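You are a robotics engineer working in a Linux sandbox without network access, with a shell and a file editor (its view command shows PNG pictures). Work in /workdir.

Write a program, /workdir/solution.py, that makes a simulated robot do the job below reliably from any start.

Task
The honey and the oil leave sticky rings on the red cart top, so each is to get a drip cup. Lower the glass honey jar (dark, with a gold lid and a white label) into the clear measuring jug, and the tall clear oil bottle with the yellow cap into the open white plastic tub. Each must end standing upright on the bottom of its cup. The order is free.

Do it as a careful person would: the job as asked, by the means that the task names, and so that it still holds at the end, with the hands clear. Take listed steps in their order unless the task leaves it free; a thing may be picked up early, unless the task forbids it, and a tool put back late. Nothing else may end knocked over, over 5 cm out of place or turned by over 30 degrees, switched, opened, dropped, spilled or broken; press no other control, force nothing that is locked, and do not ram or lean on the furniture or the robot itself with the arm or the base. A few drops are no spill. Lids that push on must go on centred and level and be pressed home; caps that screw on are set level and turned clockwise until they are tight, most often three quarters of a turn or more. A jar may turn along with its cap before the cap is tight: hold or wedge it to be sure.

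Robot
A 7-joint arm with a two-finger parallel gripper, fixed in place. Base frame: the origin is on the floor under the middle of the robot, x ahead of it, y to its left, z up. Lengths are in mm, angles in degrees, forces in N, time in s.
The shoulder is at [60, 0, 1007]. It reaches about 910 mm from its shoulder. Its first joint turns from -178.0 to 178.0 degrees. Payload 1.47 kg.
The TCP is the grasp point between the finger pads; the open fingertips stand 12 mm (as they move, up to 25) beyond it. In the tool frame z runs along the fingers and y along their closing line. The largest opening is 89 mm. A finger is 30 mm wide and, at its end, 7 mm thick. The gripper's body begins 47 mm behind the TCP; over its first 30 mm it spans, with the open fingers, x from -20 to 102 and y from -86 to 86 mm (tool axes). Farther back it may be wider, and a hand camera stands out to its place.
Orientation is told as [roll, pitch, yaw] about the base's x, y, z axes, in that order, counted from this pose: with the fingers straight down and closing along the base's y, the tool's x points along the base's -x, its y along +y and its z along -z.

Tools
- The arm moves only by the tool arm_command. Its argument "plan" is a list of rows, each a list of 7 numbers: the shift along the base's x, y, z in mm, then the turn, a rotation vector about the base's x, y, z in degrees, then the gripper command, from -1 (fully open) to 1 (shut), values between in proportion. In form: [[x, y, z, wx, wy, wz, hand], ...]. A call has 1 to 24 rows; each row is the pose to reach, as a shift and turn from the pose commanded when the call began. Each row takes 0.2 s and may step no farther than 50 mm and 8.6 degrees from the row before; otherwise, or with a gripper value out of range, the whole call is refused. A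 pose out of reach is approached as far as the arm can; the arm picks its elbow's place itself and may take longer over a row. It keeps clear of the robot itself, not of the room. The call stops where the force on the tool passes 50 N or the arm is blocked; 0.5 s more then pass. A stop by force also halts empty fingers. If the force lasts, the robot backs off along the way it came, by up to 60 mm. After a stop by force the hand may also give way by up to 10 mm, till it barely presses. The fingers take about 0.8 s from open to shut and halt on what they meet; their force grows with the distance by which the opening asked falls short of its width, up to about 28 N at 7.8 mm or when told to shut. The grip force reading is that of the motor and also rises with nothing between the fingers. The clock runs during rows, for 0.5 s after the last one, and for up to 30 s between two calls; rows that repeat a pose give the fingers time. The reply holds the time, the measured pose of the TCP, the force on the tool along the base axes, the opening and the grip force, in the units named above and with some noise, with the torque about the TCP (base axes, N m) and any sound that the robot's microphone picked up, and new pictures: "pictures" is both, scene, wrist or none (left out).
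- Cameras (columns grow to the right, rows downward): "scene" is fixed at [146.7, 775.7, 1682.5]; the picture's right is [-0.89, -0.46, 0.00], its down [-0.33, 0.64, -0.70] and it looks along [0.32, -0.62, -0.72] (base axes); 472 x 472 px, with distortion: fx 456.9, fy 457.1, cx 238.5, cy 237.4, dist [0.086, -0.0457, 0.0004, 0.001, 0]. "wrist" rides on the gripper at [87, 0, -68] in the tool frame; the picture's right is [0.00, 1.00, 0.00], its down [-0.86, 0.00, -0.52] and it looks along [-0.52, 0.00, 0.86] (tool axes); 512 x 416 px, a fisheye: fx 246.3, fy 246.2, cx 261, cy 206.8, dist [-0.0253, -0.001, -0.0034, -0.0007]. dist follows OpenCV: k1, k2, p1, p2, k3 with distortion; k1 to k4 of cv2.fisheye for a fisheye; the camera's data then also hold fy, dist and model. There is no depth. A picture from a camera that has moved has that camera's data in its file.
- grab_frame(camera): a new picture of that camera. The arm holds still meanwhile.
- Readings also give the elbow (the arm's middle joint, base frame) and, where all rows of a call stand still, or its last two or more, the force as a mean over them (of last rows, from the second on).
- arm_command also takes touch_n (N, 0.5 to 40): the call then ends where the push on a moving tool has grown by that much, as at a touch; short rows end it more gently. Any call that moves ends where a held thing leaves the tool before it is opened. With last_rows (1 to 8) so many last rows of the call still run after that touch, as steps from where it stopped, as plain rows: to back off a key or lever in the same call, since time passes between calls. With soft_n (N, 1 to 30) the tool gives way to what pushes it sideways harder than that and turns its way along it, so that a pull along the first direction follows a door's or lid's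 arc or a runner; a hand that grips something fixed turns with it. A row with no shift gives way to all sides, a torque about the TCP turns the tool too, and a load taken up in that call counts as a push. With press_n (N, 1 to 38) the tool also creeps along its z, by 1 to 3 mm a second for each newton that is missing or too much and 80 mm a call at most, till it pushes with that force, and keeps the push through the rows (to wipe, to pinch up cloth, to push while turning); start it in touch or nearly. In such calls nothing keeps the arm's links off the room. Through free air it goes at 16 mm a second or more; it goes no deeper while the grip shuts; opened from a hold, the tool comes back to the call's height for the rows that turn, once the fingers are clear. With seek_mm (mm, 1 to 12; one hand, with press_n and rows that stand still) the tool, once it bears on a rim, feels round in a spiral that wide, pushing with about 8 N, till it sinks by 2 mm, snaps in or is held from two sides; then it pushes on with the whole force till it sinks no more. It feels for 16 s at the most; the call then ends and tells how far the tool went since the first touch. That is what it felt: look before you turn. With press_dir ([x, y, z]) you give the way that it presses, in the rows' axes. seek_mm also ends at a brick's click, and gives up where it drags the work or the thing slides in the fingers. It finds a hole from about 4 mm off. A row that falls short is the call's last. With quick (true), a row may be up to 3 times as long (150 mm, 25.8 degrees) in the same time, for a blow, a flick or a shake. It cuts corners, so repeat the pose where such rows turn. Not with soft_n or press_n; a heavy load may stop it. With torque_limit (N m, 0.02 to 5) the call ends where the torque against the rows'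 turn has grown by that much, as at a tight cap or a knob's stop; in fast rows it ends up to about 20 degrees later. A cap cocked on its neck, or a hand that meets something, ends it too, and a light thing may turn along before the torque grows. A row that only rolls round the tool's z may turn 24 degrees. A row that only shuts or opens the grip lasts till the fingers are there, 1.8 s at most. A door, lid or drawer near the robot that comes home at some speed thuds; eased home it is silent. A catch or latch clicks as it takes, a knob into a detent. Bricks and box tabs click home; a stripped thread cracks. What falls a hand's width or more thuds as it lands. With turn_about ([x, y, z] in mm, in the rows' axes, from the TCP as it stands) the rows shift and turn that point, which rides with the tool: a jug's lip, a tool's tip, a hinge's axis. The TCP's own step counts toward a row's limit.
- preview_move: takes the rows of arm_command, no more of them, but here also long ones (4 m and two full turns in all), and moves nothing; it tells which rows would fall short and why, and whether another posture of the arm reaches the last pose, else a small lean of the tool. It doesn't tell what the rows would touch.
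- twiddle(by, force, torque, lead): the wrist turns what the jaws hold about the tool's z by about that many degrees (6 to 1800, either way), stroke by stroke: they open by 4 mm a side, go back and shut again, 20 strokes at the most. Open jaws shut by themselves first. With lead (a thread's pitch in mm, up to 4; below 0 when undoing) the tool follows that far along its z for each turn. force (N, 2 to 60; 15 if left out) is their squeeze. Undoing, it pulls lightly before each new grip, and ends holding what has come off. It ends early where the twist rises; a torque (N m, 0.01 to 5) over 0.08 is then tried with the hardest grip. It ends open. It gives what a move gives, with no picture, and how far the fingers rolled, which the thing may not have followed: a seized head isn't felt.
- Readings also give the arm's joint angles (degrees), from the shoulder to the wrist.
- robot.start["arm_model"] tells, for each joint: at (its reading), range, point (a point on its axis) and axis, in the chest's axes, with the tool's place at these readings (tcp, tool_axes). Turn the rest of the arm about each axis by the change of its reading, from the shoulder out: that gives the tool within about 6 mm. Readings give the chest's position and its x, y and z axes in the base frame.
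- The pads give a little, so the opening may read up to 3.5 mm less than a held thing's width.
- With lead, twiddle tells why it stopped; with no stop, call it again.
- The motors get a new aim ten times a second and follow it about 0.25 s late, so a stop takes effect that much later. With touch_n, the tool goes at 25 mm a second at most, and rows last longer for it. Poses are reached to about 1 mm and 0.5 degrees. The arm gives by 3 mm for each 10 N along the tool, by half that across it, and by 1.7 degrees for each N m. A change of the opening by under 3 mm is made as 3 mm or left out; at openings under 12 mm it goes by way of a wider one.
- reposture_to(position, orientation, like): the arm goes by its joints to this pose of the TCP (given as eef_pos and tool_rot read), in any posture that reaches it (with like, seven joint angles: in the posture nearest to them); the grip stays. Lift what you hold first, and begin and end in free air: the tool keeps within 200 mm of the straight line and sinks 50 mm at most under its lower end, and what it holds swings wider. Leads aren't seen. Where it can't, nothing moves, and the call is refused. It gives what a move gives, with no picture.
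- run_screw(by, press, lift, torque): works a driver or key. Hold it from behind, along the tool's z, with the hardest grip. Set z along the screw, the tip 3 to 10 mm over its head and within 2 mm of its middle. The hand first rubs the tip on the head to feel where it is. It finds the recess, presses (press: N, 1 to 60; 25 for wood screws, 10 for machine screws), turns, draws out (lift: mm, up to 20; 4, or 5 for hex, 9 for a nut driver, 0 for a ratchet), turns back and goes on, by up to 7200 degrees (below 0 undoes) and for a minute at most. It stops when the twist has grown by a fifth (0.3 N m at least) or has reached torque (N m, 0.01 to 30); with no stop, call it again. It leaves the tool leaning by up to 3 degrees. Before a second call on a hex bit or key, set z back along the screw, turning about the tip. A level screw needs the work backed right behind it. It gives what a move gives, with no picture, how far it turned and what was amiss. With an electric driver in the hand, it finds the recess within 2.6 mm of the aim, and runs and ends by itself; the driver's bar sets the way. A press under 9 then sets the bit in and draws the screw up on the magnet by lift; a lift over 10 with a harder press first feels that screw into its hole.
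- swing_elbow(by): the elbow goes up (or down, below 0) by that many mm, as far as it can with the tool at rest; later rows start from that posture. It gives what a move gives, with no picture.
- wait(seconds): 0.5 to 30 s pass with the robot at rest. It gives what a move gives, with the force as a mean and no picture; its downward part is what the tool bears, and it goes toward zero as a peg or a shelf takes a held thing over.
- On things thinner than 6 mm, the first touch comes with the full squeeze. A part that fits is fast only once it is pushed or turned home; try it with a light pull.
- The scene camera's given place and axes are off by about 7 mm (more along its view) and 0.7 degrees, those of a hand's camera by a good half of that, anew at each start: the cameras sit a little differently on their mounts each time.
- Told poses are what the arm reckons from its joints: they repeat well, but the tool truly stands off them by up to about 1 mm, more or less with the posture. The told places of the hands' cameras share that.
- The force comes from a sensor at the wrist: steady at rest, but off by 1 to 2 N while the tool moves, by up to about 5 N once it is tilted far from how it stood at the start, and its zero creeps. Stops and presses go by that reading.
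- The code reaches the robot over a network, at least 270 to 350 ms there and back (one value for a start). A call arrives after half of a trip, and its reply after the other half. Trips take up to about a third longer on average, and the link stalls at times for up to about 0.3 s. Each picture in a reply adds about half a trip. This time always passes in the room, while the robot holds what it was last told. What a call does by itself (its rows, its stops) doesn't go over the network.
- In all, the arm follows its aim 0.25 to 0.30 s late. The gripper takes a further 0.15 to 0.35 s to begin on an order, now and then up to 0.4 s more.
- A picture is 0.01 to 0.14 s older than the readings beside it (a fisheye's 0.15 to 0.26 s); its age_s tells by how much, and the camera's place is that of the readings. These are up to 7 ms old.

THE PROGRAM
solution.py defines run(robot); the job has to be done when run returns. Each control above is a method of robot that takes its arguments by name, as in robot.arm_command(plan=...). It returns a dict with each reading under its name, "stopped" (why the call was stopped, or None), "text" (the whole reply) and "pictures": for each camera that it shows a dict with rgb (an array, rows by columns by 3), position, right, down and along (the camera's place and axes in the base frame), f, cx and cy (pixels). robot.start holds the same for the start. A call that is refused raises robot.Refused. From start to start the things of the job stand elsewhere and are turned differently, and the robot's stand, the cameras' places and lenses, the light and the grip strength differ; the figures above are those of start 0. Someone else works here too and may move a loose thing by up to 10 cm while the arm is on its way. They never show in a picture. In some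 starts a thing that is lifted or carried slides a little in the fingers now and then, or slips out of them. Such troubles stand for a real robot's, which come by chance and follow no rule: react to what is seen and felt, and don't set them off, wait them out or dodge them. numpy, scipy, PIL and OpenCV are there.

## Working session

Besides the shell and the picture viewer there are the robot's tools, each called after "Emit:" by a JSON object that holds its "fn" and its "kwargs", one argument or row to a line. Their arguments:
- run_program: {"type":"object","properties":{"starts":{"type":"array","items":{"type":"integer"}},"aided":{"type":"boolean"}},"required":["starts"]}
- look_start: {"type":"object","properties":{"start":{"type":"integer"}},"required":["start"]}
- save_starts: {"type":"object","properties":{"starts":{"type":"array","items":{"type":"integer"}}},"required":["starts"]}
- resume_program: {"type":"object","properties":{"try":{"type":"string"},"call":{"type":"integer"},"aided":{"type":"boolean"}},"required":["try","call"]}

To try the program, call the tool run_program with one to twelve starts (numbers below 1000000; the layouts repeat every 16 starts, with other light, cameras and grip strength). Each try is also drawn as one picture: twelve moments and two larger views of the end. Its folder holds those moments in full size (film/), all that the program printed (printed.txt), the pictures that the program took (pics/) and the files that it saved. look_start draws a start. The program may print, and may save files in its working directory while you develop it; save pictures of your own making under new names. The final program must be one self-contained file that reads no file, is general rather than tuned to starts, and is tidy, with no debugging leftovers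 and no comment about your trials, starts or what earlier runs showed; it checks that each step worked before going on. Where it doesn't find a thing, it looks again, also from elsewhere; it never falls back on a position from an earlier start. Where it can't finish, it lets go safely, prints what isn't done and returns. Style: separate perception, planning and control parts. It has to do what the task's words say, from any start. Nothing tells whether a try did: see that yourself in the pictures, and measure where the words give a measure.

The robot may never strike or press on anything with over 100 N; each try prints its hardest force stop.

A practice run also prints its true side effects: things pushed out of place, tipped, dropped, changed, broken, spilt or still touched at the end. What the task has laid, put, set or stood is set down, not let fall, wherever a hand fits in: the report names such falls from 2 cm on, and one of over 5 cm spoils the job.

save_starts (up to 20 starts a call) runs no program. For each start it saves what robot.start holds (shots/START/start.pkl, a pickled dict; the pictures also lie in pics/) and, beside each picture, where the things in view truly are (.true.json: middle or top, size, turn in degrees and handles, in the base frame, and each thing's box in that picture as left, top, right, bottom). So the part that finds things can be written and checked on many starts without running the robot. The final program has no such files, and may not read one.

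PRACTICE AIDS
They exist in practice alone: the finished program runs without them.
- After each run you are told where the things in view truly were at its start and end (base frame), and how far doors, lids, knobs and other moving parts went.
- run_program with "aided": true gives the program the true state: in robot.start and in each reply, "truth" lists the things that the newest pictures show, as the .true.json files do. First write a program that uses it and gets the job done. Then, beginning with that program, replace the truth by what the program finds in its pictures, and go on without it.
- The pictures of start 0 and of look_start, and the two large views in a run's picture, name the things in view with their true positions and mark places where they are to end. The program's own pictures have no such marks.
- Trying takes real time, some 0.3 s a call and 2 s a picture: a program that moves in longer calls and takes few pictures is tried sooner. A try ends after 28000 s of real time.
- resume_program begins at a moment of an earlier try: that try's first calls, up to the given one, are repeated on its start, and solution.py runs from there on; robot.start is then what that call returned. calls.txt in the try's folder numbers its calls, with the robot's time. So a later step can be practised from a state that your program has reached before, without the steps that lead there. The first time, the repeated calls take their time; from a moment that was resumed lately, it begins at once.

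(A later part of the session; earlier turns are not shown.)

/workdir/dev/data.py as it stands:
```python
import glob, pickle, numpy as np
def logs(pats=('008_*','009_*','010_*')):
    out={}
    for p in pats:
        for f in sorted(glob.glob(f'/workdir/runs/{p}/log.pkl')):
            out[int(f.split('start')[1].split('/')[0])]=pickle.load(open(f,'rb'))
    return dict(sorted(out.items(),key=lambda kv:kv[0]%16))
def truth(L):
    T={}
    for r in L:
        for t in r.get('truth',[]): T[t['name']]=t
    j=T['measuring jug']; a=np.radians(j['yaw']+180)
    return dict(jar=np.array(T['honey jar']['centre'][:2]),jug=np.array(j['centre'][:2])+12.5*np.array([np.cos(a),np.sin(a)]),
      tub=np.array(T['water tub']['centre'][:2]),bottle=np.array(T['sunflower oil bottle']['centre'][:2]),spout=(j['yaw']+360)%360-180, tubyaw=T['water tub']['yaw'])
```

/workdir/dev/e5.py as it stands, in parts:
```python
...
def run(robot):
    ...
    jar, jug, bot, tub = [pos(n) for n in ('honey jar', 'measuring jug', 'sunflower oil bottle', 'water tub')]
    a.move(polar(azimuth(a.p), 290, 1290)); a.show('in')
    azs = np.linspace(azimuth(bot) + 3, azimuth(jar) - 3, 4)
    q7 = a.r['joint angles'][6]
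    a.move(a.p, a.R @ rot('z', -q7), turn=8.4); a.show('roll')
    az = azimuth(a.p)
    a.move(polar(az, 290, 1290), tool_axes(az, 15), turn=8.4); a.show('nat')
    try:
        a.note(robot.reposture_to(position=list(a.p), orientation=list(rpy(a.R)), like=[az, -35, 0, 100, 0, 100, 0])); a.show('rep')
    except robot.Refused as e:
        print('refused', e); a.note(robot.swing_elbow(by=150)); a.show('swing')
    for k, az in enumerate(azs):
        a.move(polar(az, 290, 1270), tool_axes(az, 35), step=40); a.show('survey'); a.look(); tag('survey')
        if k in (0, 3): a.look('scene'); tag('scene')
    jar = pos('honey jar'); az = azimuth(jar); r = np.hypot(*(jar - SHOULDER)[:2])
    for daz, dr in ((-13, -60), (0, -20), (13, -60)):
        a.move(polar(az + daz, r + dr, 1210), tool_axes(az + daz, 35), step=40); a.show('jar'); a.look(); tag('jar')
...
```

View /workdir/w/a.png

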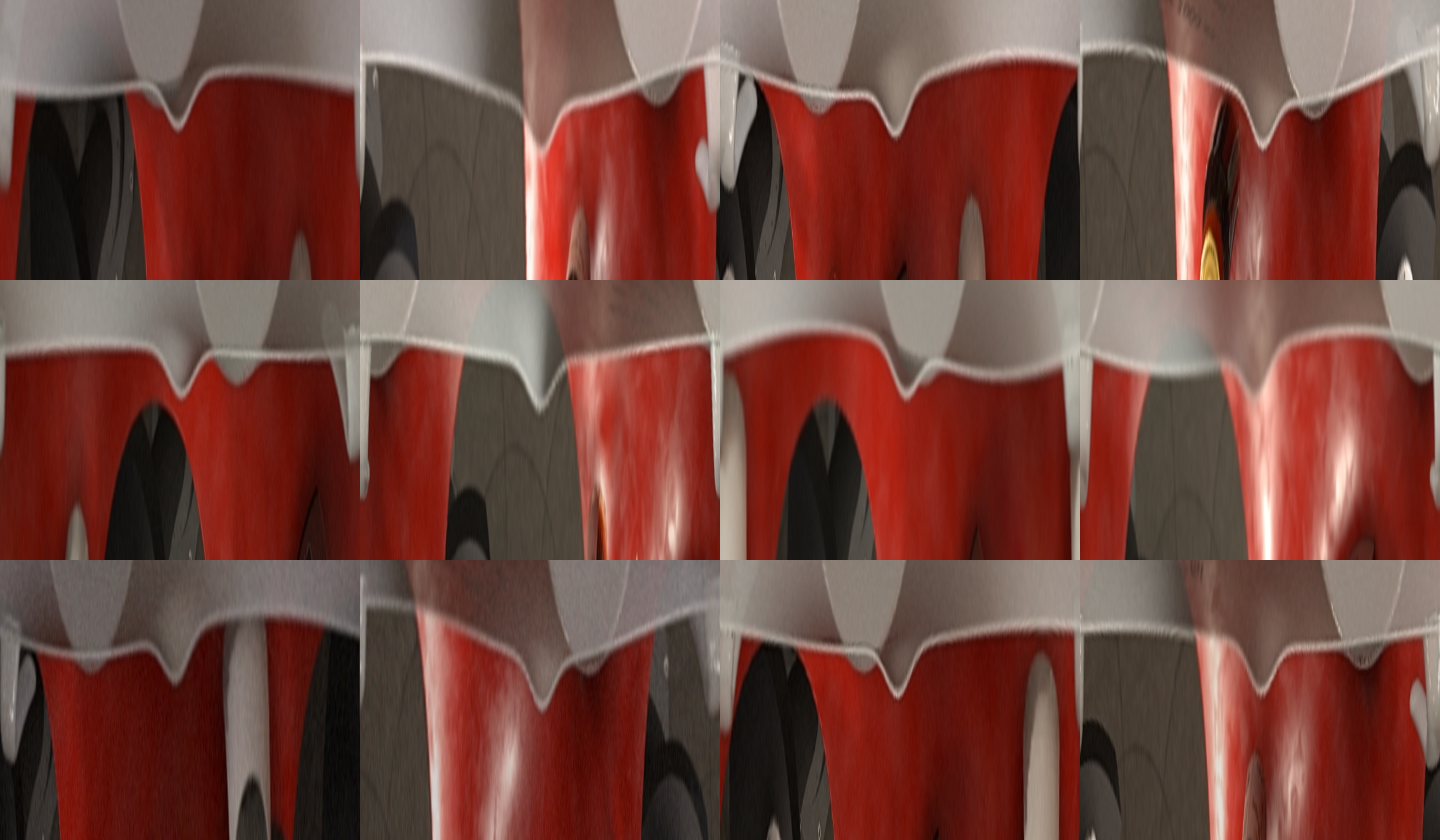

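View /workdir/w/b.png

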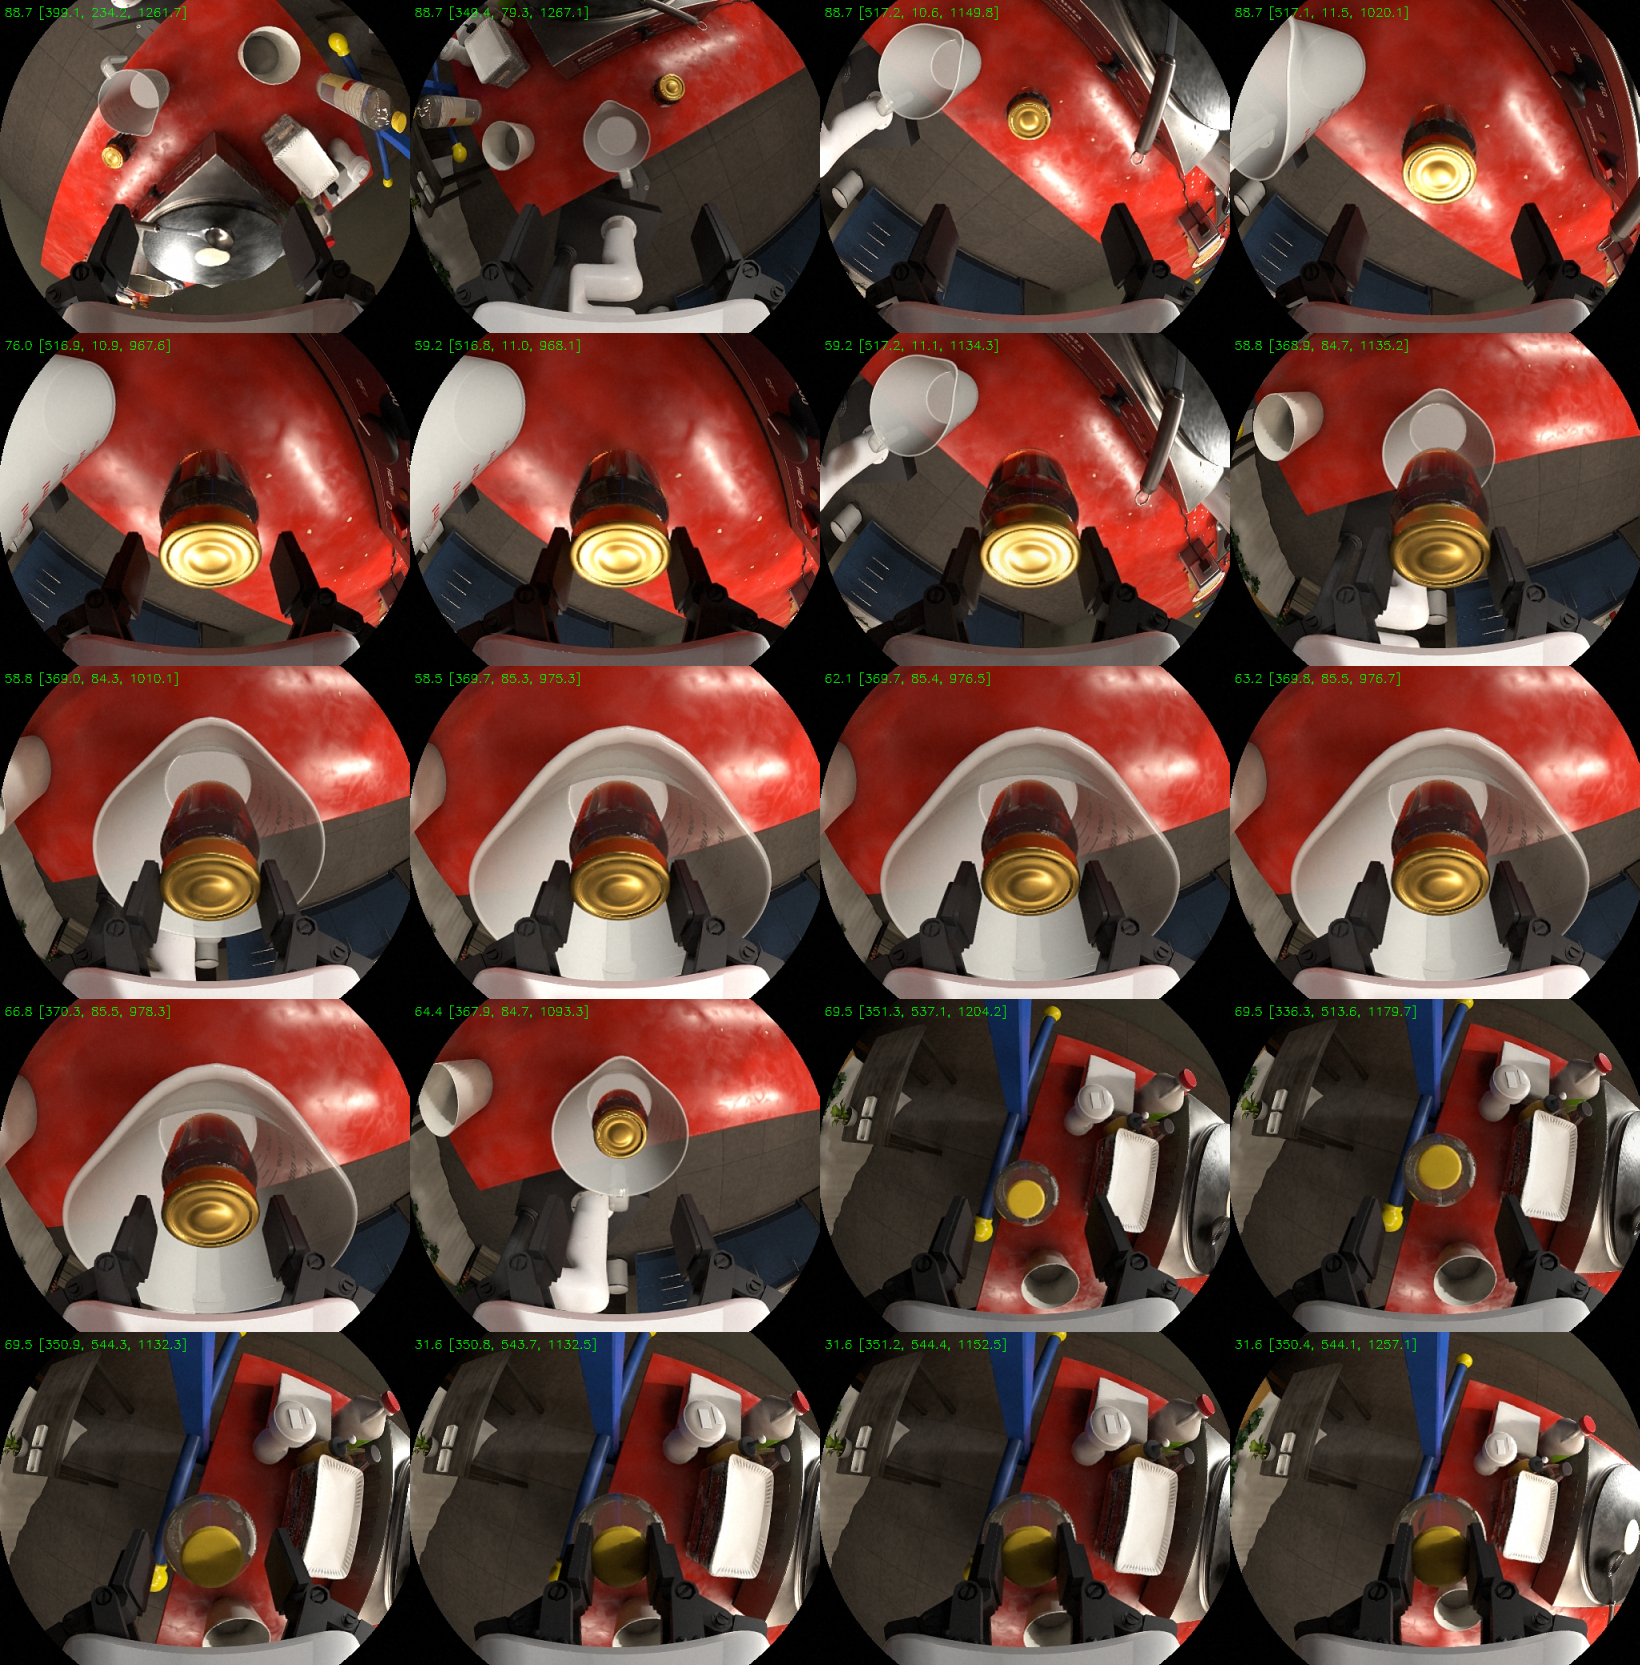

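```bash
cd /workdir/dev; cat > p0.py <<'E'
"""Stand the honey jar in the measuring jug and the oil bottle in the white tub.

Lengths are in mm, angles in degrees and forces in N; places are in the base frame.
"""
from dataclasses import dataclass

import cv2
import numpy as np
from scipy import ndimage, optimize
from scipy.spatial.transform import Rotation

# ======================================================================================
# The things, the robot and some geometry
# ======================================================================================

CART_TOP = 860.0
SHOULDER = np.array([60.0, 0.0, 1007.0])
FINGERS_DOWN = np.diag([-1.0, 1.0, -1.0])
FULL_GAP = 89.0
UP = np.array([0.0, 0.0, 1.0])


@dataclass(frozen=True)
class Kind:
    """A round thing that stands upright and is recognised by its top: a rim or a lid."""
    name: str
    height: float
    top_radius: float
    body_radius: float
    lid_depth: float = 0.0      # 0 for an open cup
    weight: float = 0.0


JAR = Kind('honey jar', 99.0, 30.0, 35.0, lid_depth=13.0, weight=5.0)
BOTTLE = Kind('oil bottle', 269.0, 16.0, 41.0, lid_depth=15.0, weight=9.5)
JUG = Kind('measuring jug', 145.0, 60.0, 60.0)
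TUB = Kind('white tub', 100.0, 57.0, 57.0)
CUP_FLOOR = 4.0
SPOUT_LENGTH, SPOUT_HALF_ANGLE, HANDLE_LENGTH = 13.5, 30.0, 40.0


def turn(axis, angle):
    return Rotation.from_euler(axis, angle, degrees=True).as_matrix()


def wrap(angle):
    return (angle + 180.0) % 360.0 - 180.0


def unit(angle):
    """Level unit vectors that point along these angles."""
    angle = np.radians(angle)
    return np.stack([np.cos(angle), np.sin(angle), np.zeros_like(angle)], -1)


def at_height(xy, z):
    xy = np.asarray(xy, float)[..., :2]
    return np.concatenate([xy, np.broadcast_to(z, xy.shape[:-1])[..., None]], -1)


def azimuth(place):
    place = np.asarray(place)
    return np.degrees(np.arctan2(place[..., 1] - SHOULDER[1], place[..., 0] - SHOULDER[0]))


def apart(a, b):
    """Level distance between two places."""
    return np.linalg.norm(np.asarray(a)[..., :2] - np.asarray(b)[..., :2], axis=-1)


def square_grid(centre, half, step):
    ticks = np.arange(-half, half + step / 2, step)
    return np.stack(np.meshgrid(centre[0] + ticks, centre[1] + ticks, indexing='ij'), -1)


@dataclass(frozen=True, eq=False)
class Pose:
    """The TCP's place and the tool's axes (as columns)."""
    at: np.ndarray
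    axes: np.ndarray

    def shifted(self, by):
        return Pose(self.at + by, self.axes)

    def backed(self, distance):
        return self.shifted(-distance * self.axes[:, 2])

    def raised_to(self, z):
        return Pose(at_height(self.at, z), self.axes)

    def to_base(self, points):
        return self.at + np.asarray(points) @ self.axes.T

    def to_tool(self, points):
        return (np.asarray(points) - self.at) @ self.axes

    def turn_to(self, other):
        return Rotation.from_matrix(other.axes @ self.axes.T).as_rotvec(degrees=True)


def tool_axes(heading, lean=0.0):
    """Fingers down and leaning toward the heading, with the camera on the heading's side."""
    return turn('z', heading) @ turn('y', -lean) @ turn('z', 180.0) @ FINGERS_DOWN

E
cat > p1.py <<'E'

# ======================================================================================
# Perception
# ======================================================================================

class View:
    """One picture, its colour layers and the camera that took it."""

    def __init__(self, picture, mount_error=None):
        self.lens = {key: picture[key] for key in ('f', 'fy', 'cx', 'cy', 'dist', 'model')}
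        self.told_at = np.array(picture['position'], float)
        self.told_axes = np.array([picture['right'], picture['down'], picture['along']], float).T
        self.mount_error = np.zeros(6) if mount_error is None else mount_error
        rgb = cv2.GaussianBlur(np.asarray(picture['rgb'], np.float32), (0, 0), 0.6)
        r, g, b = cv2.split(rgb)
        level = rgb.max(2) + 15.0
        self.red = (r - np.maximum(g, b)) / level
        self.blue = (b - np.maximum(r, g)) / level
        self.yellow = (np.minimum(r, g) - b) / level
        self.light = np.log(g + 20.0)
        self.usable = np.ones(g.shape, np.float32)
        if self.lens['model'] == 'fisheye':
            rows, columns = np.indices(g.shape)
            self.usable[np.hypot(columns - self.lens['cx'], rows - self.lens['cy']) > 1.03 * self.lens['f']] = 0.0

    def camera(self, error=None):
        """Place and axes of the camera, corrected by its mount's error (a shift and a turn)."""
        error = self.mount_error if error is None else error
        twist = Rotation.from_rotvec(error[3:], degrees=True).as_matrix()
        return self.told_at + self.told_axes @ error[:3], self.told_axes @ twist

    def pixels(self, points):
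        at, axes = self.camera()
        x, y, z = np.moveaxis((np.asarray(points, float) - at) @ axes, -1, 0)
        k = self.lens['dist']
        if self.lens['model'] == 'fisheye':
            off_axis = np.hypot(x, y) + 1e-9
            angle = np.minimum(np.arctan2(off_axis, z), 1.5)
            scale = angle * np.polyval([k[3], k[2], k[1], k[0], 1.0], angle ** 2) / off_axis
        else:
            z = np.maximum(z, 1.0)
            scale = np.polyval([k[4], k[1], k[0], 1.0], np.minimum((x * x + y * y) / z ** 2, 1.0)) / z
        return np.stack([self.lens['f'] * scale * x + self.lens['cx'],
                         self.lens['fy'] * scale * y + self.lens['cy']], -1)

    def sample(self, points, *layers):
        """Whether the picture shows a two-dimensional array of points, and the layers' values there."""
        pixels = self.pixels(points).astype(np.float32)
        seen = cv2.remap(self.usable, pixels, None, cv2.INTER_LINEAR) > 0.99
        return (seen, *(cv2.remap(layer, pixels, None, cv2.INTER_LINEAR, borderMode=cv2.BORDER_REPLICATE)
                        for layer in layers))

    def hide(self, points):
        """Ignore the part of the picture that a convex body with these points covers."""
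        outline = cv2.convexHull(np.round(self.pixels(points)).astype(np.int32))
        cv2.fillConvexPoly(self.usable, outline, 0.0)

    def hide_hand(self, pose, gap):
        across = np.linspace(-1.0, 1.0, 5)
        for side in (-1, 1):
            self.hide(pose.to_base([(x * half, side * (gap / 2 + y), z) for x in across for half, y, z in
                                    ((20, -2, 27), (20, 12, 27), (22, -2, -45), (24, 48, -45), (24, 30, -5))]))
        self.usable[int(0.87 * len(self.usable)):] = 0.0

    def level_hit(self, ray, z, error=None):
        """Where a ray, given in the camera's axes, meets the level z."""
        at, axes = self.camera(error)
        ray = axes @ ray
        return at + ray * (z - at[2]) / ray[2]


def ring_kernel(inner, outer, step):
    """A ring's weights, which sum to 1, and the direction of each cell from its middle."""
    cells = square_grid((0.0, 0.0), np.ceil(outer / step) * step, step)
    distance = np.linalg.norm(cells, axis=-1)
    ring = ((distance >= inner) & (distance <= outer)).astype(np.float32)
    return ring / ring.sum(), np.arctan2(cells[..., 1], cells[..., 0]).astype(np.float32)


def correlate(layer, kernel):
    return cv2.filter2D(layer.astype(np.float32), -1, kernel, borderType=cv2.BORDER_CONSTANT)


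def top_scores(view, kind, top, grid):
    """How much each cell looks like the middle of the kind's top, and whether the view can tell."""
    step = grid[1, 0, 0] - grid[0, 0, 0]
    seen, yellow, light = view.sample(at_height(grid, top), view.yellow, view.light)
    radius = kind.top_radius
    if kind.lid_depth:
        yellow = np.clip((yellow - 0.08) / 0.17, 0.0, 1.0) * seen
        disc, _ = ring_kernel(0.0, 0.9 * radius, step)
        around, _ = ring_kernel(radius + 5.0, radius + 14.0, step)
        shown = correlate(seen, disc)
        return correlate(yellow, disc) / np.maximum(shown, 0.1) - 1.5 * correlate(yellow, around), shown > 0.8
    dx, dy = np.gradient(light)
    slope = np.hypot(dx, dy) + 1e-6
    weight = ndimage.binary_erosion(seen) / (slope * (slope + 0.06))
    ring, direction = ring_kernel(radius - 4.0, radius + 3.0, step)
    score = (correlate(weight * (dx * dx - dy * dy), ring * np.cos(2 * direction))
             + correlate(weight * 2 * dx * dy, ring * np.sin(2 * direction)))
    shown = correlate(seen, ring)
    return 1.5 * score / np.maximum(shown, 0.1), shown > 0.7


@dataclass(eq=False)
class Sighting:
    """The ray from a camera to the middle of a thing's top."""
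    view: View
    ray: np.ndarray
    top: float
    doubt: float

    def place(self, error=None):
        return self.view.level_hit(self.ray, self.top, error)[:2]


def edge_slopes(view, kind, top, centre, angles, radii):
    """How fast the top's colour falls off outward, by angle and radius."""
    at, _ = view.camera()
    outward = unit(angles)
    toward_camera = outward[:, :2] @ (at[:2] - centre) > kind.top_radius
    levels = top - np.where(toward_camera, kind.lid_depth, 0.0)
    points = at_height(centre, 0.0) + radii[..., None] * outward[:, None] + levels[:, None, None] * UP
    seen, values = view.sample(points, view.yellow if kind.lid_depth else view.light)
    pixel = np.linalg.norm(at - at_height(centre, top)) / view.lens['f']
    step = radii[..., 1].flat[0] - radii[..., 0].flat[0]
    slopes = -ndimage.gaussian_filter1d(values, 0.6 * pixel / step, axis=1, order=1, mode='nearest')
    return slopes * seen.all(1, keepdims=True) * pixel / step, seen.all(1), pixel


def fit_top(view, kind, top, guess):
    """Fit the outline of the thing's top near a guess; None where the view shows no such outline."""
    angles = np.arange(0.0, 360.0, 4.0)
    design = np.column_stack([unit(angles)[:, :2], np.ones(len(angles))])
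    centre = np.array(guess[:2], float)
    for span in (7.0, 4.5, 3.5):
        offsets = np.arange(-span, span + 0.01, 0.25)
        slopes, seen, pixel = edge_slopes(view, kind, top, centre, angles, kind.top_radius + offsets)
        edge, strength = offsets[slopes.argmax(1)], slopes.max(1)
        found = (strength > 0.02) & (np.abs(edge) < span)
        if found.sum() < 0.4 * len(angles):
            return None
        tolerance = 0.4 + 0.5 * pixel
        fit = np.zeros(3)
        for scale in (4.0, 2.0, 1.5, 1.0, 1.0):
            weights = found / (1.0 + ((edge - design @ fit) / (scale * tolerance)) ** 2)
            fit = np.linalg.lstsq(design * weights[:, None], edge * weights, rcond=None)[0]
        centre += fit[:2]
    on_circle = found & (np.abs(edge - design @ fit) < 1.5 * tolerance)
    if on_circle.mean() < 0.5 or abs(fit[2]) > 1.5 + pixel:
        return None
    at, axes = view.camera()
    ray = at_height(centre, top) - at
    slant = np.linalg.norm(ray) / abs(ray[2])
    sighting = Sighting(view, ray @ axes, top, (0.3 + 0.35 * pixel * slant ** 2) / on_circle.mean())
    sighting.dbg = (on_circle.mean(), fit[2], pixel, np.median(strength))
    return sighting
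E
cat > /tmp/t1.py <<'E'
import sys; sys.path.insert(0,'/workdir/dev')
exec(open('/workdir/dev/p0.py').read()+open('/workdir/dev/p1.py').read())
from data import *; from mont import mont
Ls=logs()
KN=dict(jar=JAR,jug=JUG,tub=TUB,bottle=BOTTLE)
def pose_of(r): return Pose(np.array(r['eef_pos'],float),Rotation.from_euler('xyz',r['tool_rot'],degrees=True).as_matrix()@FINGERS_DOWN)
def views(L,tags=None,err=None):
    out=[]
    for r in L[1:]:
        if 'wrist' in r['pictures'] and (tags is None or r.get('tag') in tags):
            v=View(r['pictures']['wrist'],err); v.hide_hand(pose_of(r),r['finger_gap']); v.tag=r.get('tag'); v.rgb=r['pictures']['wrist']['rgb']; out.append(v)
    return out
if __name__=='__main__':
  grid=square_grid(SHOULDER,900,3.0)
  for s,L in Ls.items():
    T=truth(L); vs=views(L,['survey']); line=f'{s:5d}'
    for n,k in KN.items():
        sc=[top_scores(v,k,CART_TOP+k.height,grid) for v in vs]
        cnt=sum(m for _,m in sc); tot=sum(a*m for a,m in sc)/(cnt+0.5)
        d=apart(grid,T[n]); near=d<15
        far=np.where(d>30,tot,-1); i=np.unravel_index(far.argmax(),far.shape)
        single=max(np.where((d>30)&(d<140)&m,a,-1).max() for a,m in sc)
        line+=f' | {n} {tot[near].max():.2f} n{cnt[near].max()} oth {far.max():.2f} n{cnt[i]} {grid[i].round().astype(int)} s{single:.2f}'
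    print(line)
E
time python /tmp/t1.py
```

```text
   96 | jar 0.77 n4 oth 0.56 n4 [273 537] s0.13 | jug 0.64 n3 oth 0.47 n2 [876 276] s0.38 | tub 0.85 n4 oth 0.34 n4 [396 339] s0.45 | bottle 0.36 n2 oth 0.47 n1 [ 24 702] s0.61
   97 | jar 0.83 n3 oth 0.56 n4 [246 513] s0.35 | jug 0.60 n2 oth 0.41 n3 [303 333] s0.39 | tub 0.91 n3 oth 0.35 n4 [630 618] s0.56 | bottle 0.22 n3 oth 0.37 n1 [516 570] s0.53
   98 | jar 0.77 n3 oth 0.47 n3 [279 468] s0.23 | jug 0.70 n2 oth 0.40 n3 [858 219] s0.37 | tub 0.74 n1 oth 0.40 n2 [915 264] s0.31 | bottle 0.37 n3 oth 0.30 n1 [ 30 669] s0.59
   99 | jar 0.58 n4 oth 0.42 n1 [-39 882] s0.62 | jug 0.60 n4 oth 0.52 n3 [897 261] s0.43 | tub 0.89 n2 oth 0.36 n2 [696 627] s0.34 | bottle 0.36 n3 oth 0.39 n1 [ 45 690] s0.51
  100 | jar 0.68 n4 oth 0.59 n4 [312 510] s0.45 | jug 0.65 n3 oth 0.52 n2 [267 324] s0.32 | tub 0.86 n2 oth 0.35 n3 [363 192] s0.40 | bottle 0.39 n3 oth 0.49 n1 [ 45 690] s0.89
  101 | jar 0.83 n4 oth 0.53 n3 [243 507] s0.28 | jug 0.62 n3 oth 0.47 n2 [225 282] s0.37 | tub 0.83 n2 oth 0.38 n3 [366 108] s0.41 | bottle 0.25 n3 oth 0.36 n1 [516 552] s0.73
  102 | jar 0.62 n4 oth 0.48 n4 [309 510] s0.29 | jug 0.71 n3 oth 0.49 n1 [918 240] s0.37 | tub 0.82 n3 oth 0.35 n1 [ -9 867] s0.40 | bottle 0.38 n3 oth 0.39 n1 [ 39 696] s0.75
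  103 | jar 0.82 n4 oth 0.45 n4 [312 507] s0.26 | jug 0.71 n4 oth 0.40 n3 [903 258] s0.40 | tub 0.86 n3 oth 0.34 n1 [ -6 864] s0.45 | bottle 0.33 n1 oth 0.37 n2 [441 519] s0.71
  104 | jar 0.83 n4 oth 0.50 n3 [273 471] s0.30 | jug 0.68 n4 oth 0.49 n2 [261 294] s0.31 | tub 0.84 n2 oth 0.42 n2 [912 267] s0.39 | bottle 0.23 n3 oth 0.30 n1 [ 24 672] s0.68
  105 | jar 0.79 n4 oth 0.57 n3 [273 468] s0.38 | jug 0.68 n2 oth 0.40 n3 [861 219] s0.41 | tub 0.68 n1 oth 0.39 n2 [912 267] s0.44 | bottle 0.30 n3 oth 0.40 n1 [ 27 669] s0.83
  106 | jar 0.70 n4 oth 0.43 n3 [312 504] s0.26 | jug 0.69 n4 oth 0.38 n2 [615 594] s0.31 | tub 0.85 n3 oth 0.34 n3 [354 381] s0.52 | bottle 0.23 n1 oth 0.40 n1 [471 540] s0.61
   27 | jar 0.73 n4 oth 0.61 n3 [531  87] s0.38 | jug 0.72 n2 oth 0.49 n2 [342  -9] s0.36 | tub 0.85 n2 oth 0.42 n2 [ 828 -528] s0.49 | bottle 0.42 n3 oth 0.41 n1 [507 432] s0.59
 5019 | jar 0.69 n4 oth 0.55 n3 [528  90] s0.54 | jug 0.74 n2 oth 0.49 n2 [339  -6] s0.36 | tub 0.84 n2 oth 0.38 n2 [ 330 -213] s0.47 | bottle 0.34 n3 oth 0.33 n1 [510 441] s0.54
  108 | jar 0.78 n4 oth 0.48 n3 [267 471] s0.26 | jug 0.66 n3 oth 0.57 n2 [240 330] s0.34 | tub 0.85 n2 oth 0.34 n2 [237 324] s0.49 | bottle 0.31 n3 oth 0.35 n1 [ 18 678] s0.61
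  109 | jar 0.82 n4 oth 0.60 n3 [279 471] s0.43 | jug 0.63 n3 oth 0.39 n2 [312 300] s0.47 | tub 0.88 n2 oth 0.36 n4 [537 396] s0.43 | bottle 0.42 n3 oth 0.40 n1 [516 576] s0.61
  110 | jar 0.68 n4 oth 0.52 n3 [240 510] s0.36 | jug 0.68 n2 oth 0.49 n3 [822 258] s0.32 | tub 0.85 n2 oth 0.40 n3 [618 621] s0.35 | bottle 0.44 n2 oth 0.39 n1 [516 531] s0.80
  111 | jar 0.59 n4 oth 0.49 n4 [273 477] s0.34 | jug 0.66 n3 oth 0.52 n2 [273 330] s0.40 | tub 0.84 n2 oth 0.37 n3 [396 180] s0.44 | bottle 0.28 n3 oth 0.41 n1 [ 21 681] s0.72
real	0m14.206s
user	0m13.972s
sys	0m1.129s
```

```bash
cd /workdir/dev; python - <<'E'
s=open('p1.py').read()
s=s.replace("ring_kernel(radius + 5.0, radius + 14.0, step)","ring_kernel(radius + 8.0, radius + 20.0, step)").replace("- 1.5 * correlate(yellow, around)","- correlate(yellow, around)")
s+='''

def sight(view, kind, top, around, reach):
    """All things of this kind that the view shows within reach of a place."""
    grid = square_grid(around, reach + kind.top_radius + 20.0, 3.0)
    score, shown = top_scores(view, kind, top, grid)
    score[~shown | (apart(grid, around) > reach)] = 0.0
    peaks = (score > 0.35) & (score == ndimage.maximum_filter(score, 9))
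    sightings = []
    for guess in grid[peaks][np.argsort(-score[peaks])[:10]]:
        sighting = fit_top(view, kind, top, guess)
        if sighting and all(apart(sighting.place(), other.place()) > 10.0 for other in sightings):
            sightings.append(sighting)
    return sightings
'''
open('p1.py','w').write(s)
E
cat > /tmp/t2.py <<'E'
exec(open('/tmp/t1.py').read().split("if __name__")[0])
from collections import defaultdict
TP=defaultdict(list);FP=defaultdict(list);MISS=defaultdict(list)
for s,L in Ls.items():
    T=truth(L)
    for iv,v in enumerate(views(L)):
        for n,k in KN.items():
            top=CART_TOP+k.height
            ss=sight(v,k,top,SHOULDER,850)
            ring=at_height(T[n],top)+k.top_radius*unit(np.arange(0,360,10.))
            vis=v.sample(ring[None])[0].mean()
            hit=False
            for g in ss:
                d=apart(g.place(),T[n])
                if d<14: hit=True; TP[n].append((*g.dbg,d))
                else: FP[n].append((s,iv,v.tag,np.round(g.place()).tolist(),round(d),np.round(g.dbg,2).tolist()))
            if not hit and vis>0.95: MISS[n].append((s,iv,v.tag,round(float(np.linalg.norm(v.told_at-at_height(T[n],top))))))
for n in KN:
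    a=np.array(TP[n]); print(n,'TP',len(a),'FP',len(FP[n]),'MISS',len(MISS[n]))
    print(np.round(np.percentile(a,[1,10,50,90,99],axis=0),2))
    for f in FP[n][:14]: print('  FP',f)
    print('  MISS',MISS[n][:25])
E
time python /tmp/t2.py
```

```text
jar TP 146 FP 311 MISS 6
[[ 0.56 -2.    1.13  0.02  0.51]
 [ 0.67 -1.45  1.16  0.03  1.31]
 [ 0.87 -0.71  1.8   0.06  4.18]
 [ 1.    0.13  2.59  0.09  8.14]
 [ 1.    0.56  3.12  0.09 12.82]]
  FP (96, 0, 'survey', [276.0, 541.0], 586, [0.82, -1.46, 2.0, 0.11])
  FP (96, 0, 'survey', [441.0, 548.0], 522, [0.52, -0.93, 2.19, 0.03])
  FP (96, 1, 'survey', [277.0, 538.0], 583, [0.86, -1.32, 2.16, 0.11])
  FP (96, 1, 'survey', [711.0, 535.0], 498, [0.84, -1.0, 2.7, 0.05])
  FP (96, 1, 'survey', [450.0, 545.0], 516, [0.72, -0.77, 2.25, 0.04])
  FP (96, 2, 'survey', [276.0, 535.0], 582, [1.0, -0.45, 2.41, 0.12])
  FP (96, 2, 'survey', [452.0, 530.0], 501, [0.52, -0.18, 2.4, 0.03])
  FP (96, 2, 'survey', [711.0, 517.0], 481, [0.83, -0.94, 2.73, 0.04])
  FP (96, 3, 'survey', [276.0, 523.0], 572, [0.92, -0.39, 2.7, 0.08])
  FP (96, 3, 'survey', [452.0, 516.0], 488, [0.53, 0.4, 2.65, 0.02])
  FP (96, 3, 'survey', [275.0, 536.0], 583, [1.0, 0.14, 2.74, 0.11])
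  FP (96, 3, 'survey', [459.0, 551.0], 519, [0.52, 0.9, 2.77, 0.02])
  FP (96, 3, 'survey', [710.0, 501.0], 465, [0.53, -0.73, 2.91, 0.02])
  FP (96, 5, 'jar', [455.0, 560.0], 530, [0.67, -0.44, 2.6, 0.03])
  MISS [(99, 0, 'survey', 697), (99, 10, 'tub', 659), (102, 0, 'survey', 567), (102, 1, 'survey', 510), (111, 0, 'survey', 586), (111, 1, 'survey', 516)]
jug TP 92 FP 508 MISS 1
[[ 0.52 -1.22  0.84  0.04  0.9 ]
 [ 0.63 -0.19  0.85  0.08  1.88]
 [ 0.78  1.14  1.5   0.26  4.12]
 [ 0.88  1.84  1.65  0.36  7.37]
 [ 0.9   2.12  1.82  0.4   8.52]]
  FP (96, 0, 'survey', [739.0, 203.0], 341, [0.66, 1.01, 2.58, 0.08])
  FP (96, 0, 'survey', [587.0, 265.0], 240, [0.57, 0.54, 2.09, 0.07])
  FP (96, 0, 'survey', [471.0, 599.0], 504, [0.63, -0.12, 2.22, 0.05])
  FP (96, 1, 'survey', [393.0, 342.0], 246, [0.54, 0.59, 1.64, 0.22])
  FP (96, 1, 'survey', [870.0, 279.0], 489, [0.79, -1.23, 2.75, 0.19])
  FP (96, 2, 'survey', [397.0, 333.0], 236, [0.53, -0.22, 1.74, 0.1])
  FP (96, 2, 'survey', [573.0, 625.0], 550, [0.83, -0.6, 2.69, 0.15])
  FP (96, 2, 'survey', [426.0, 552.0], 454, [0.7, -0.52, 2.33, 0.07])
  FP (96, 2, 'survey', [821.0, 57.0], 407, [0.68, -0.46, 2.41, 0.05])
  FP (96, 3, 'survey', [857.0, 293.0], 483, [0.81, -1.77, 2.69, 0.16])
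  FP (96, 3, 'survey', [392.0, 327.0], 230, [0.7, -2.12, 1.96, 0.12])
  FP (96, 3, 'survey', [576.0, 625.0], 551, [0.53, 0.13, 3.0, 0.04])
  FP (96, 3, 'survey', [784.0, 136.0], 370, [0.53, 0.6, 2.27, 0.02])
  FP (96, 3, 'survey', [744.0, 358.0], 419, [0.67, 0.32, 2.52, 0.06])
  MISS [(108, 8, 'jug', 211)]
tub TP 86 FP 628 MISS 0
[[0.54 0.95 1.16 0.06 0.4 ]
 [0.63 1.58 1.32 0.13 1.25]
 [0.96 2.15 1.68 0.34 3.67]
 [1.   2.42 1.85 0.47 7.76]
 [1.   2.6  2.21 0.52 9.61]]
  FP (96, 0, 'survey', [549.0, 462.0], 175, [0.51, 1.06, 2.26, 0.04])
  FP (96, 0, 'survey', [860.0, 270.0], 471, [0.57, -0.74, 3.07, 0.06])
  FP (96, 0, 'survey', [620.0, 545.0], 281, [0.62, 1.22, 2.56, 0.06])
  FP (96, 0, 'survey', [792.0, 375.0], 392, [0.59, -0.05, 2.87, 0.06])
  FP (96, 1, 'survey', [553.0, 483.0], 190, [0.6, 1.23, 2.25, 0.11])
  FP (96, 1, 'survey', [533.0, 459.0], 160, [0.59, 0.2, 2.17, 0.06])
  FP (96, 1, 'survey', [827.0, 293.0], 434, [0.57, -1.04, 2.72, 0.05])
  FP (96, 2, 'survey', [546.0, 487.0], 187, [0.63, 0.88, 2.37, 0.1])
  FP (96, 3, 'survey', [802.0, 368.0], 402, [0.7, 0.03, 2.79, 0.04])
  FP (96, 3, 'survey', [870.0, 45.0], 572, [0.67, -0.77, 2.6, 0.08])
  FP (96, 4, 'jar', [746.0, 421.0], 349, [0.63, -0.38, 2.56, 0.1])
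  FP (96, 4, 'jar', [757.0, 452.0], 366, [0.76, -0.71, 2.67, 0.08])
  FP (96, 4, 'jar', [855.0, 58.0], 552, [0.52, -0.88, 1.92, 0.13])
  FP (96, 4, 'jar', [529.0, 513.0], 192, [0.5, 1.18, 2.76, 0.02])
  MISS []
bottle TP 76 FP 396 MISS 4
[[ 0.52 -0.05  0.66  0.05  0.43]
 [ 0.77  1.21  0.66  0.06  1.1 ]
 [ 0.98  1.75  1.42  0.09  3.99]
 [ 1.    2.04  1.94  0.11  6.98]
 [ 1.    2.26  2.09  0.13 10.63]]
  FP (96, 0, 'survey', [256.0, 436.0], 256, [0.74, -0.54, 1.19, 0.13])
  FP (96, 0, 'survey', [357.0, 438.0], 185, [0.6, -2.21, 1.3, 0.04])
  FP (96, 0, 'survey', [30.0, 697.0], 439, [0.78, -0.65, 2.12, 0.05])
  FP (96, 0, 'survey', [516.0, 437.0], 168, [0.51, -1.92, 1.67, 0.05])
  FP (96, 0, 'survey', [48.0, 659.0], 414, [0.68, -1.27, 1.97, 0.04])
  FP (96, 1, 'survey', [485.0, 110.0], 485, [0.8, -1.0, 1.29, 0.05])
  FP (96, 1, 'survey', [287.0, 405.0], 254, [0.79, -1.99, 1.28, 0.12])
  FP (96, 1, 'survey', [393.0, 409.0], 196, [0.67, -0.69, 1.34, 0.04])
  FP (96, 1, 'survey', [549.0, 404.0], 211, [0.68, -0.94, 1.61, 0.06])
  FP (96, 2, 'survey', [505.0, 75.0], 521, [0.81, -0.43, 1.17, 0.06])
  FP (96, 2, 'survey', [310.0, 366.0], 271, [0.83, -1.02, 1.43, 0.12])
  FP (96, 2, 'survey', [415.0, 370.0], 228, [0.86, 1.16, 1.44, 0.04])
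  FP (96, 2, 'survey', [529.0, 574.0], 74, [0.62, -1.78, 2.21, 0.03])
  FP (96, 2, 'survey', [574.0, 360.0], 261, [0.86, -0.33, 1.64, 0.1])
  MISS [(97, 2, 'survey', 496), (104, 2, 'survey', 485), (106, 1, 'survey', 497), (111, 2, 'survey', 430)]
real	1m0.850s
user	0m58.142s
sys	0m5.459s
```

```bash
cd /workdir/dev; python - <<'E'
s=open('p0.py').read()
s=s.replace("99.0, 30.0, 35.0","99.0, 29.4, 35.0").replace("269.0, 16.0, 41.0","269.0, 17.6, 41.0").replace("145.0, 60.0, 60.0","145.0, 61.2, 61.0").replace("100.0, 57.0, 57.0","100.0, 59.1, 59.0")
open('p0.py','w').write(s)
s=open('p1.py').read()
s=s.replace("""    sighting.dbg = (on_circle.mean(), fit[2], pixel, np.median(strength))
""","""    spokes = unit(angles)[:, None]
    _, red_in, yellow_in = view.sample(at_height(centre, top) + spokes * np.linspace(0.2, 0.85, 5)[:, None] * kind.top_radius, view.red, view.yellow)
    shown, red_out = view.sample(at_height(centre, CART_TOP) + spokes * (kind.body_radius + np.linspace(0, 40, 6)[:, None]), view.red)
    sighting.dbg = (on_circle.mean(), fit[2], pixel, np.median(strength), np.median(yellow_in), np.mean(red_in), (red_out[shown] > 0.3).mean() if shown.any() else 0)
""")
open('p1.py','w').write(s)
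E
cat > /tmp/t2.py <<'E'
exec(open('/tmp/t1.py').read().split("if __name__")[0])
from collections import defaultdict
TP=defaultdict(list);FP=defaultdict(list);MISS=defaultdict(list)
for s,L in Ls.items():
    T=truth(L)
    for iv,v in enumerate(views(L)):
        for n,k in KN.items():
            top=CART_TOP+k.height
            ss=sight(v,k,top,SHOULDER,850)
            ring=at_height(T[n],top)+k.top_radius*unit(np.arange(0,360,10.))
            vis=v.sample(ring[None])[0].mean()
            hit=False
            for g in ss:
                d=apart(g.place(),T[n])
                if d<14: hit=True; TP[n].append((*g.dbg,d,s,iv))
                else: FP[n].append((*g.dbg,d,s,iv,*g.place()))
            if not hit and vis>0.95: MISS[n].append((s,iv,v.tag,round(float(np.linalg.norm(v.told_at-at_height(T[n],top))))))
pickle.dump((TP,FP,MISS),open('/tmp/tp.pkl','wb'))
np.set_printoptions(suppress=True,linewidth=200)
for n in KN:
    a=np.array(TP[n]); print(n,'TP',len(a),'FP',len(FP[n]),'MISS',len(MISS[n]),' circ dr pixel strength yellow red foot d')
    print(np.round(np.percentile(a[:,:8],[0,3,10,50,90,100],axis=0),2))
E
time python /tmp/t2.py; python - <<'E'
import pickle, numpy as np, matplotlib
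E
```

```text
jar TP 145 FP 328 MISS 7  circ dr pixel strength yellow red foot d
[[ 0.54 -2.13  1.03  0.03  0.19  0.06  0.44  0.32]
 [ 0.58 -1.82  1.16  0.03  0.28  0.11  0.56  0.85]
 [ 0.66 -1.3   1.16  0.03  0.32  0.14  0.7   1.42]
 [ 0.87 -0.43  1.78  0.06  0.38  0.21  0.81  3.97]
 [ 1.    0.69  2.6   0.09  0.4   0.24  0.91  8.19]
 [ 1.    1.25  3.24  0.09  0.41  0.26  1.   13.37]]
jug TP 92 FP 470 MISS 2  circ dr pixel strength yellow red foot d
[[ 0.5  -2.25  0.84  0.03  0.01  0.04  0.34  0.47]
 [ 0.53 -2.05  0.84  0.06  0.03  0.05  0.37  1.05]
 [ 0.61 -1.36  0.85  0.09  0.04  0.07  0.43  1.84]
 [ 0.76 -0.03  1.5   0.28  0.06  0.12  0.52  4.27]
 [ 0.86  0.84  1.65  0.37  0.08  0.21  0.62  7.35]
 [ 0.9   1.38  1.83  0.45  0.09  0.28  0.71  8.71]]
tub TP 86 FP 586 MISS 0  circ dr pixel strength yellow red foot d
[[ 0.58 -1.36  1.08  0.07  0.08  0.04  0.29  0.19]
 [ 0.6  -1.05  1.18  0.1   0.09  0.05  0.38  0.61]
 [ 0.64 -0.4   1.32  0.19  0.09  0.06  0.44  1.34]
 [ 0.98  0.71  1.68  0.4   0.12  0.09  0.59  3.6 ]
 [ 1.    1.45  1.85  0.48  0.14  0.1   0.66  7.48]
 [ 1.    2.24  2.25  0.54  0.14  0.11  0.76  9.63]]
bottle TP 78 FP 322 MISS 2  circ dr pixel strength yellow red foot d
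[[ 0.54 -1.18  0.66  0.04  0.53  0.16  0.36  0.37]
 [ 0.62 -0.52  0.66  0.05  0.54  0.16  0.39  0.68]
 [ 0.8  -0.18  0.66  0.07  0.56  0.16  0.42  1.16]
 [ 0.97  0.54  1.42  0.1   0.58  0.18  0.65  4.02]
 [ 1.    1.58  1.95  0.12  0.59  0.19  0.8   7.58]
 [ 1.    1.96  2.15  0.2   0.6   0.2   0.86 13.03]]
real	1m12.873s
user	1m9.365s
sys	0m6.057s
Traceback (most recent call last):
  File "<stdin>", line 1, in <module>
ModuleNotFoundError: No module named 'matplotlib'
```

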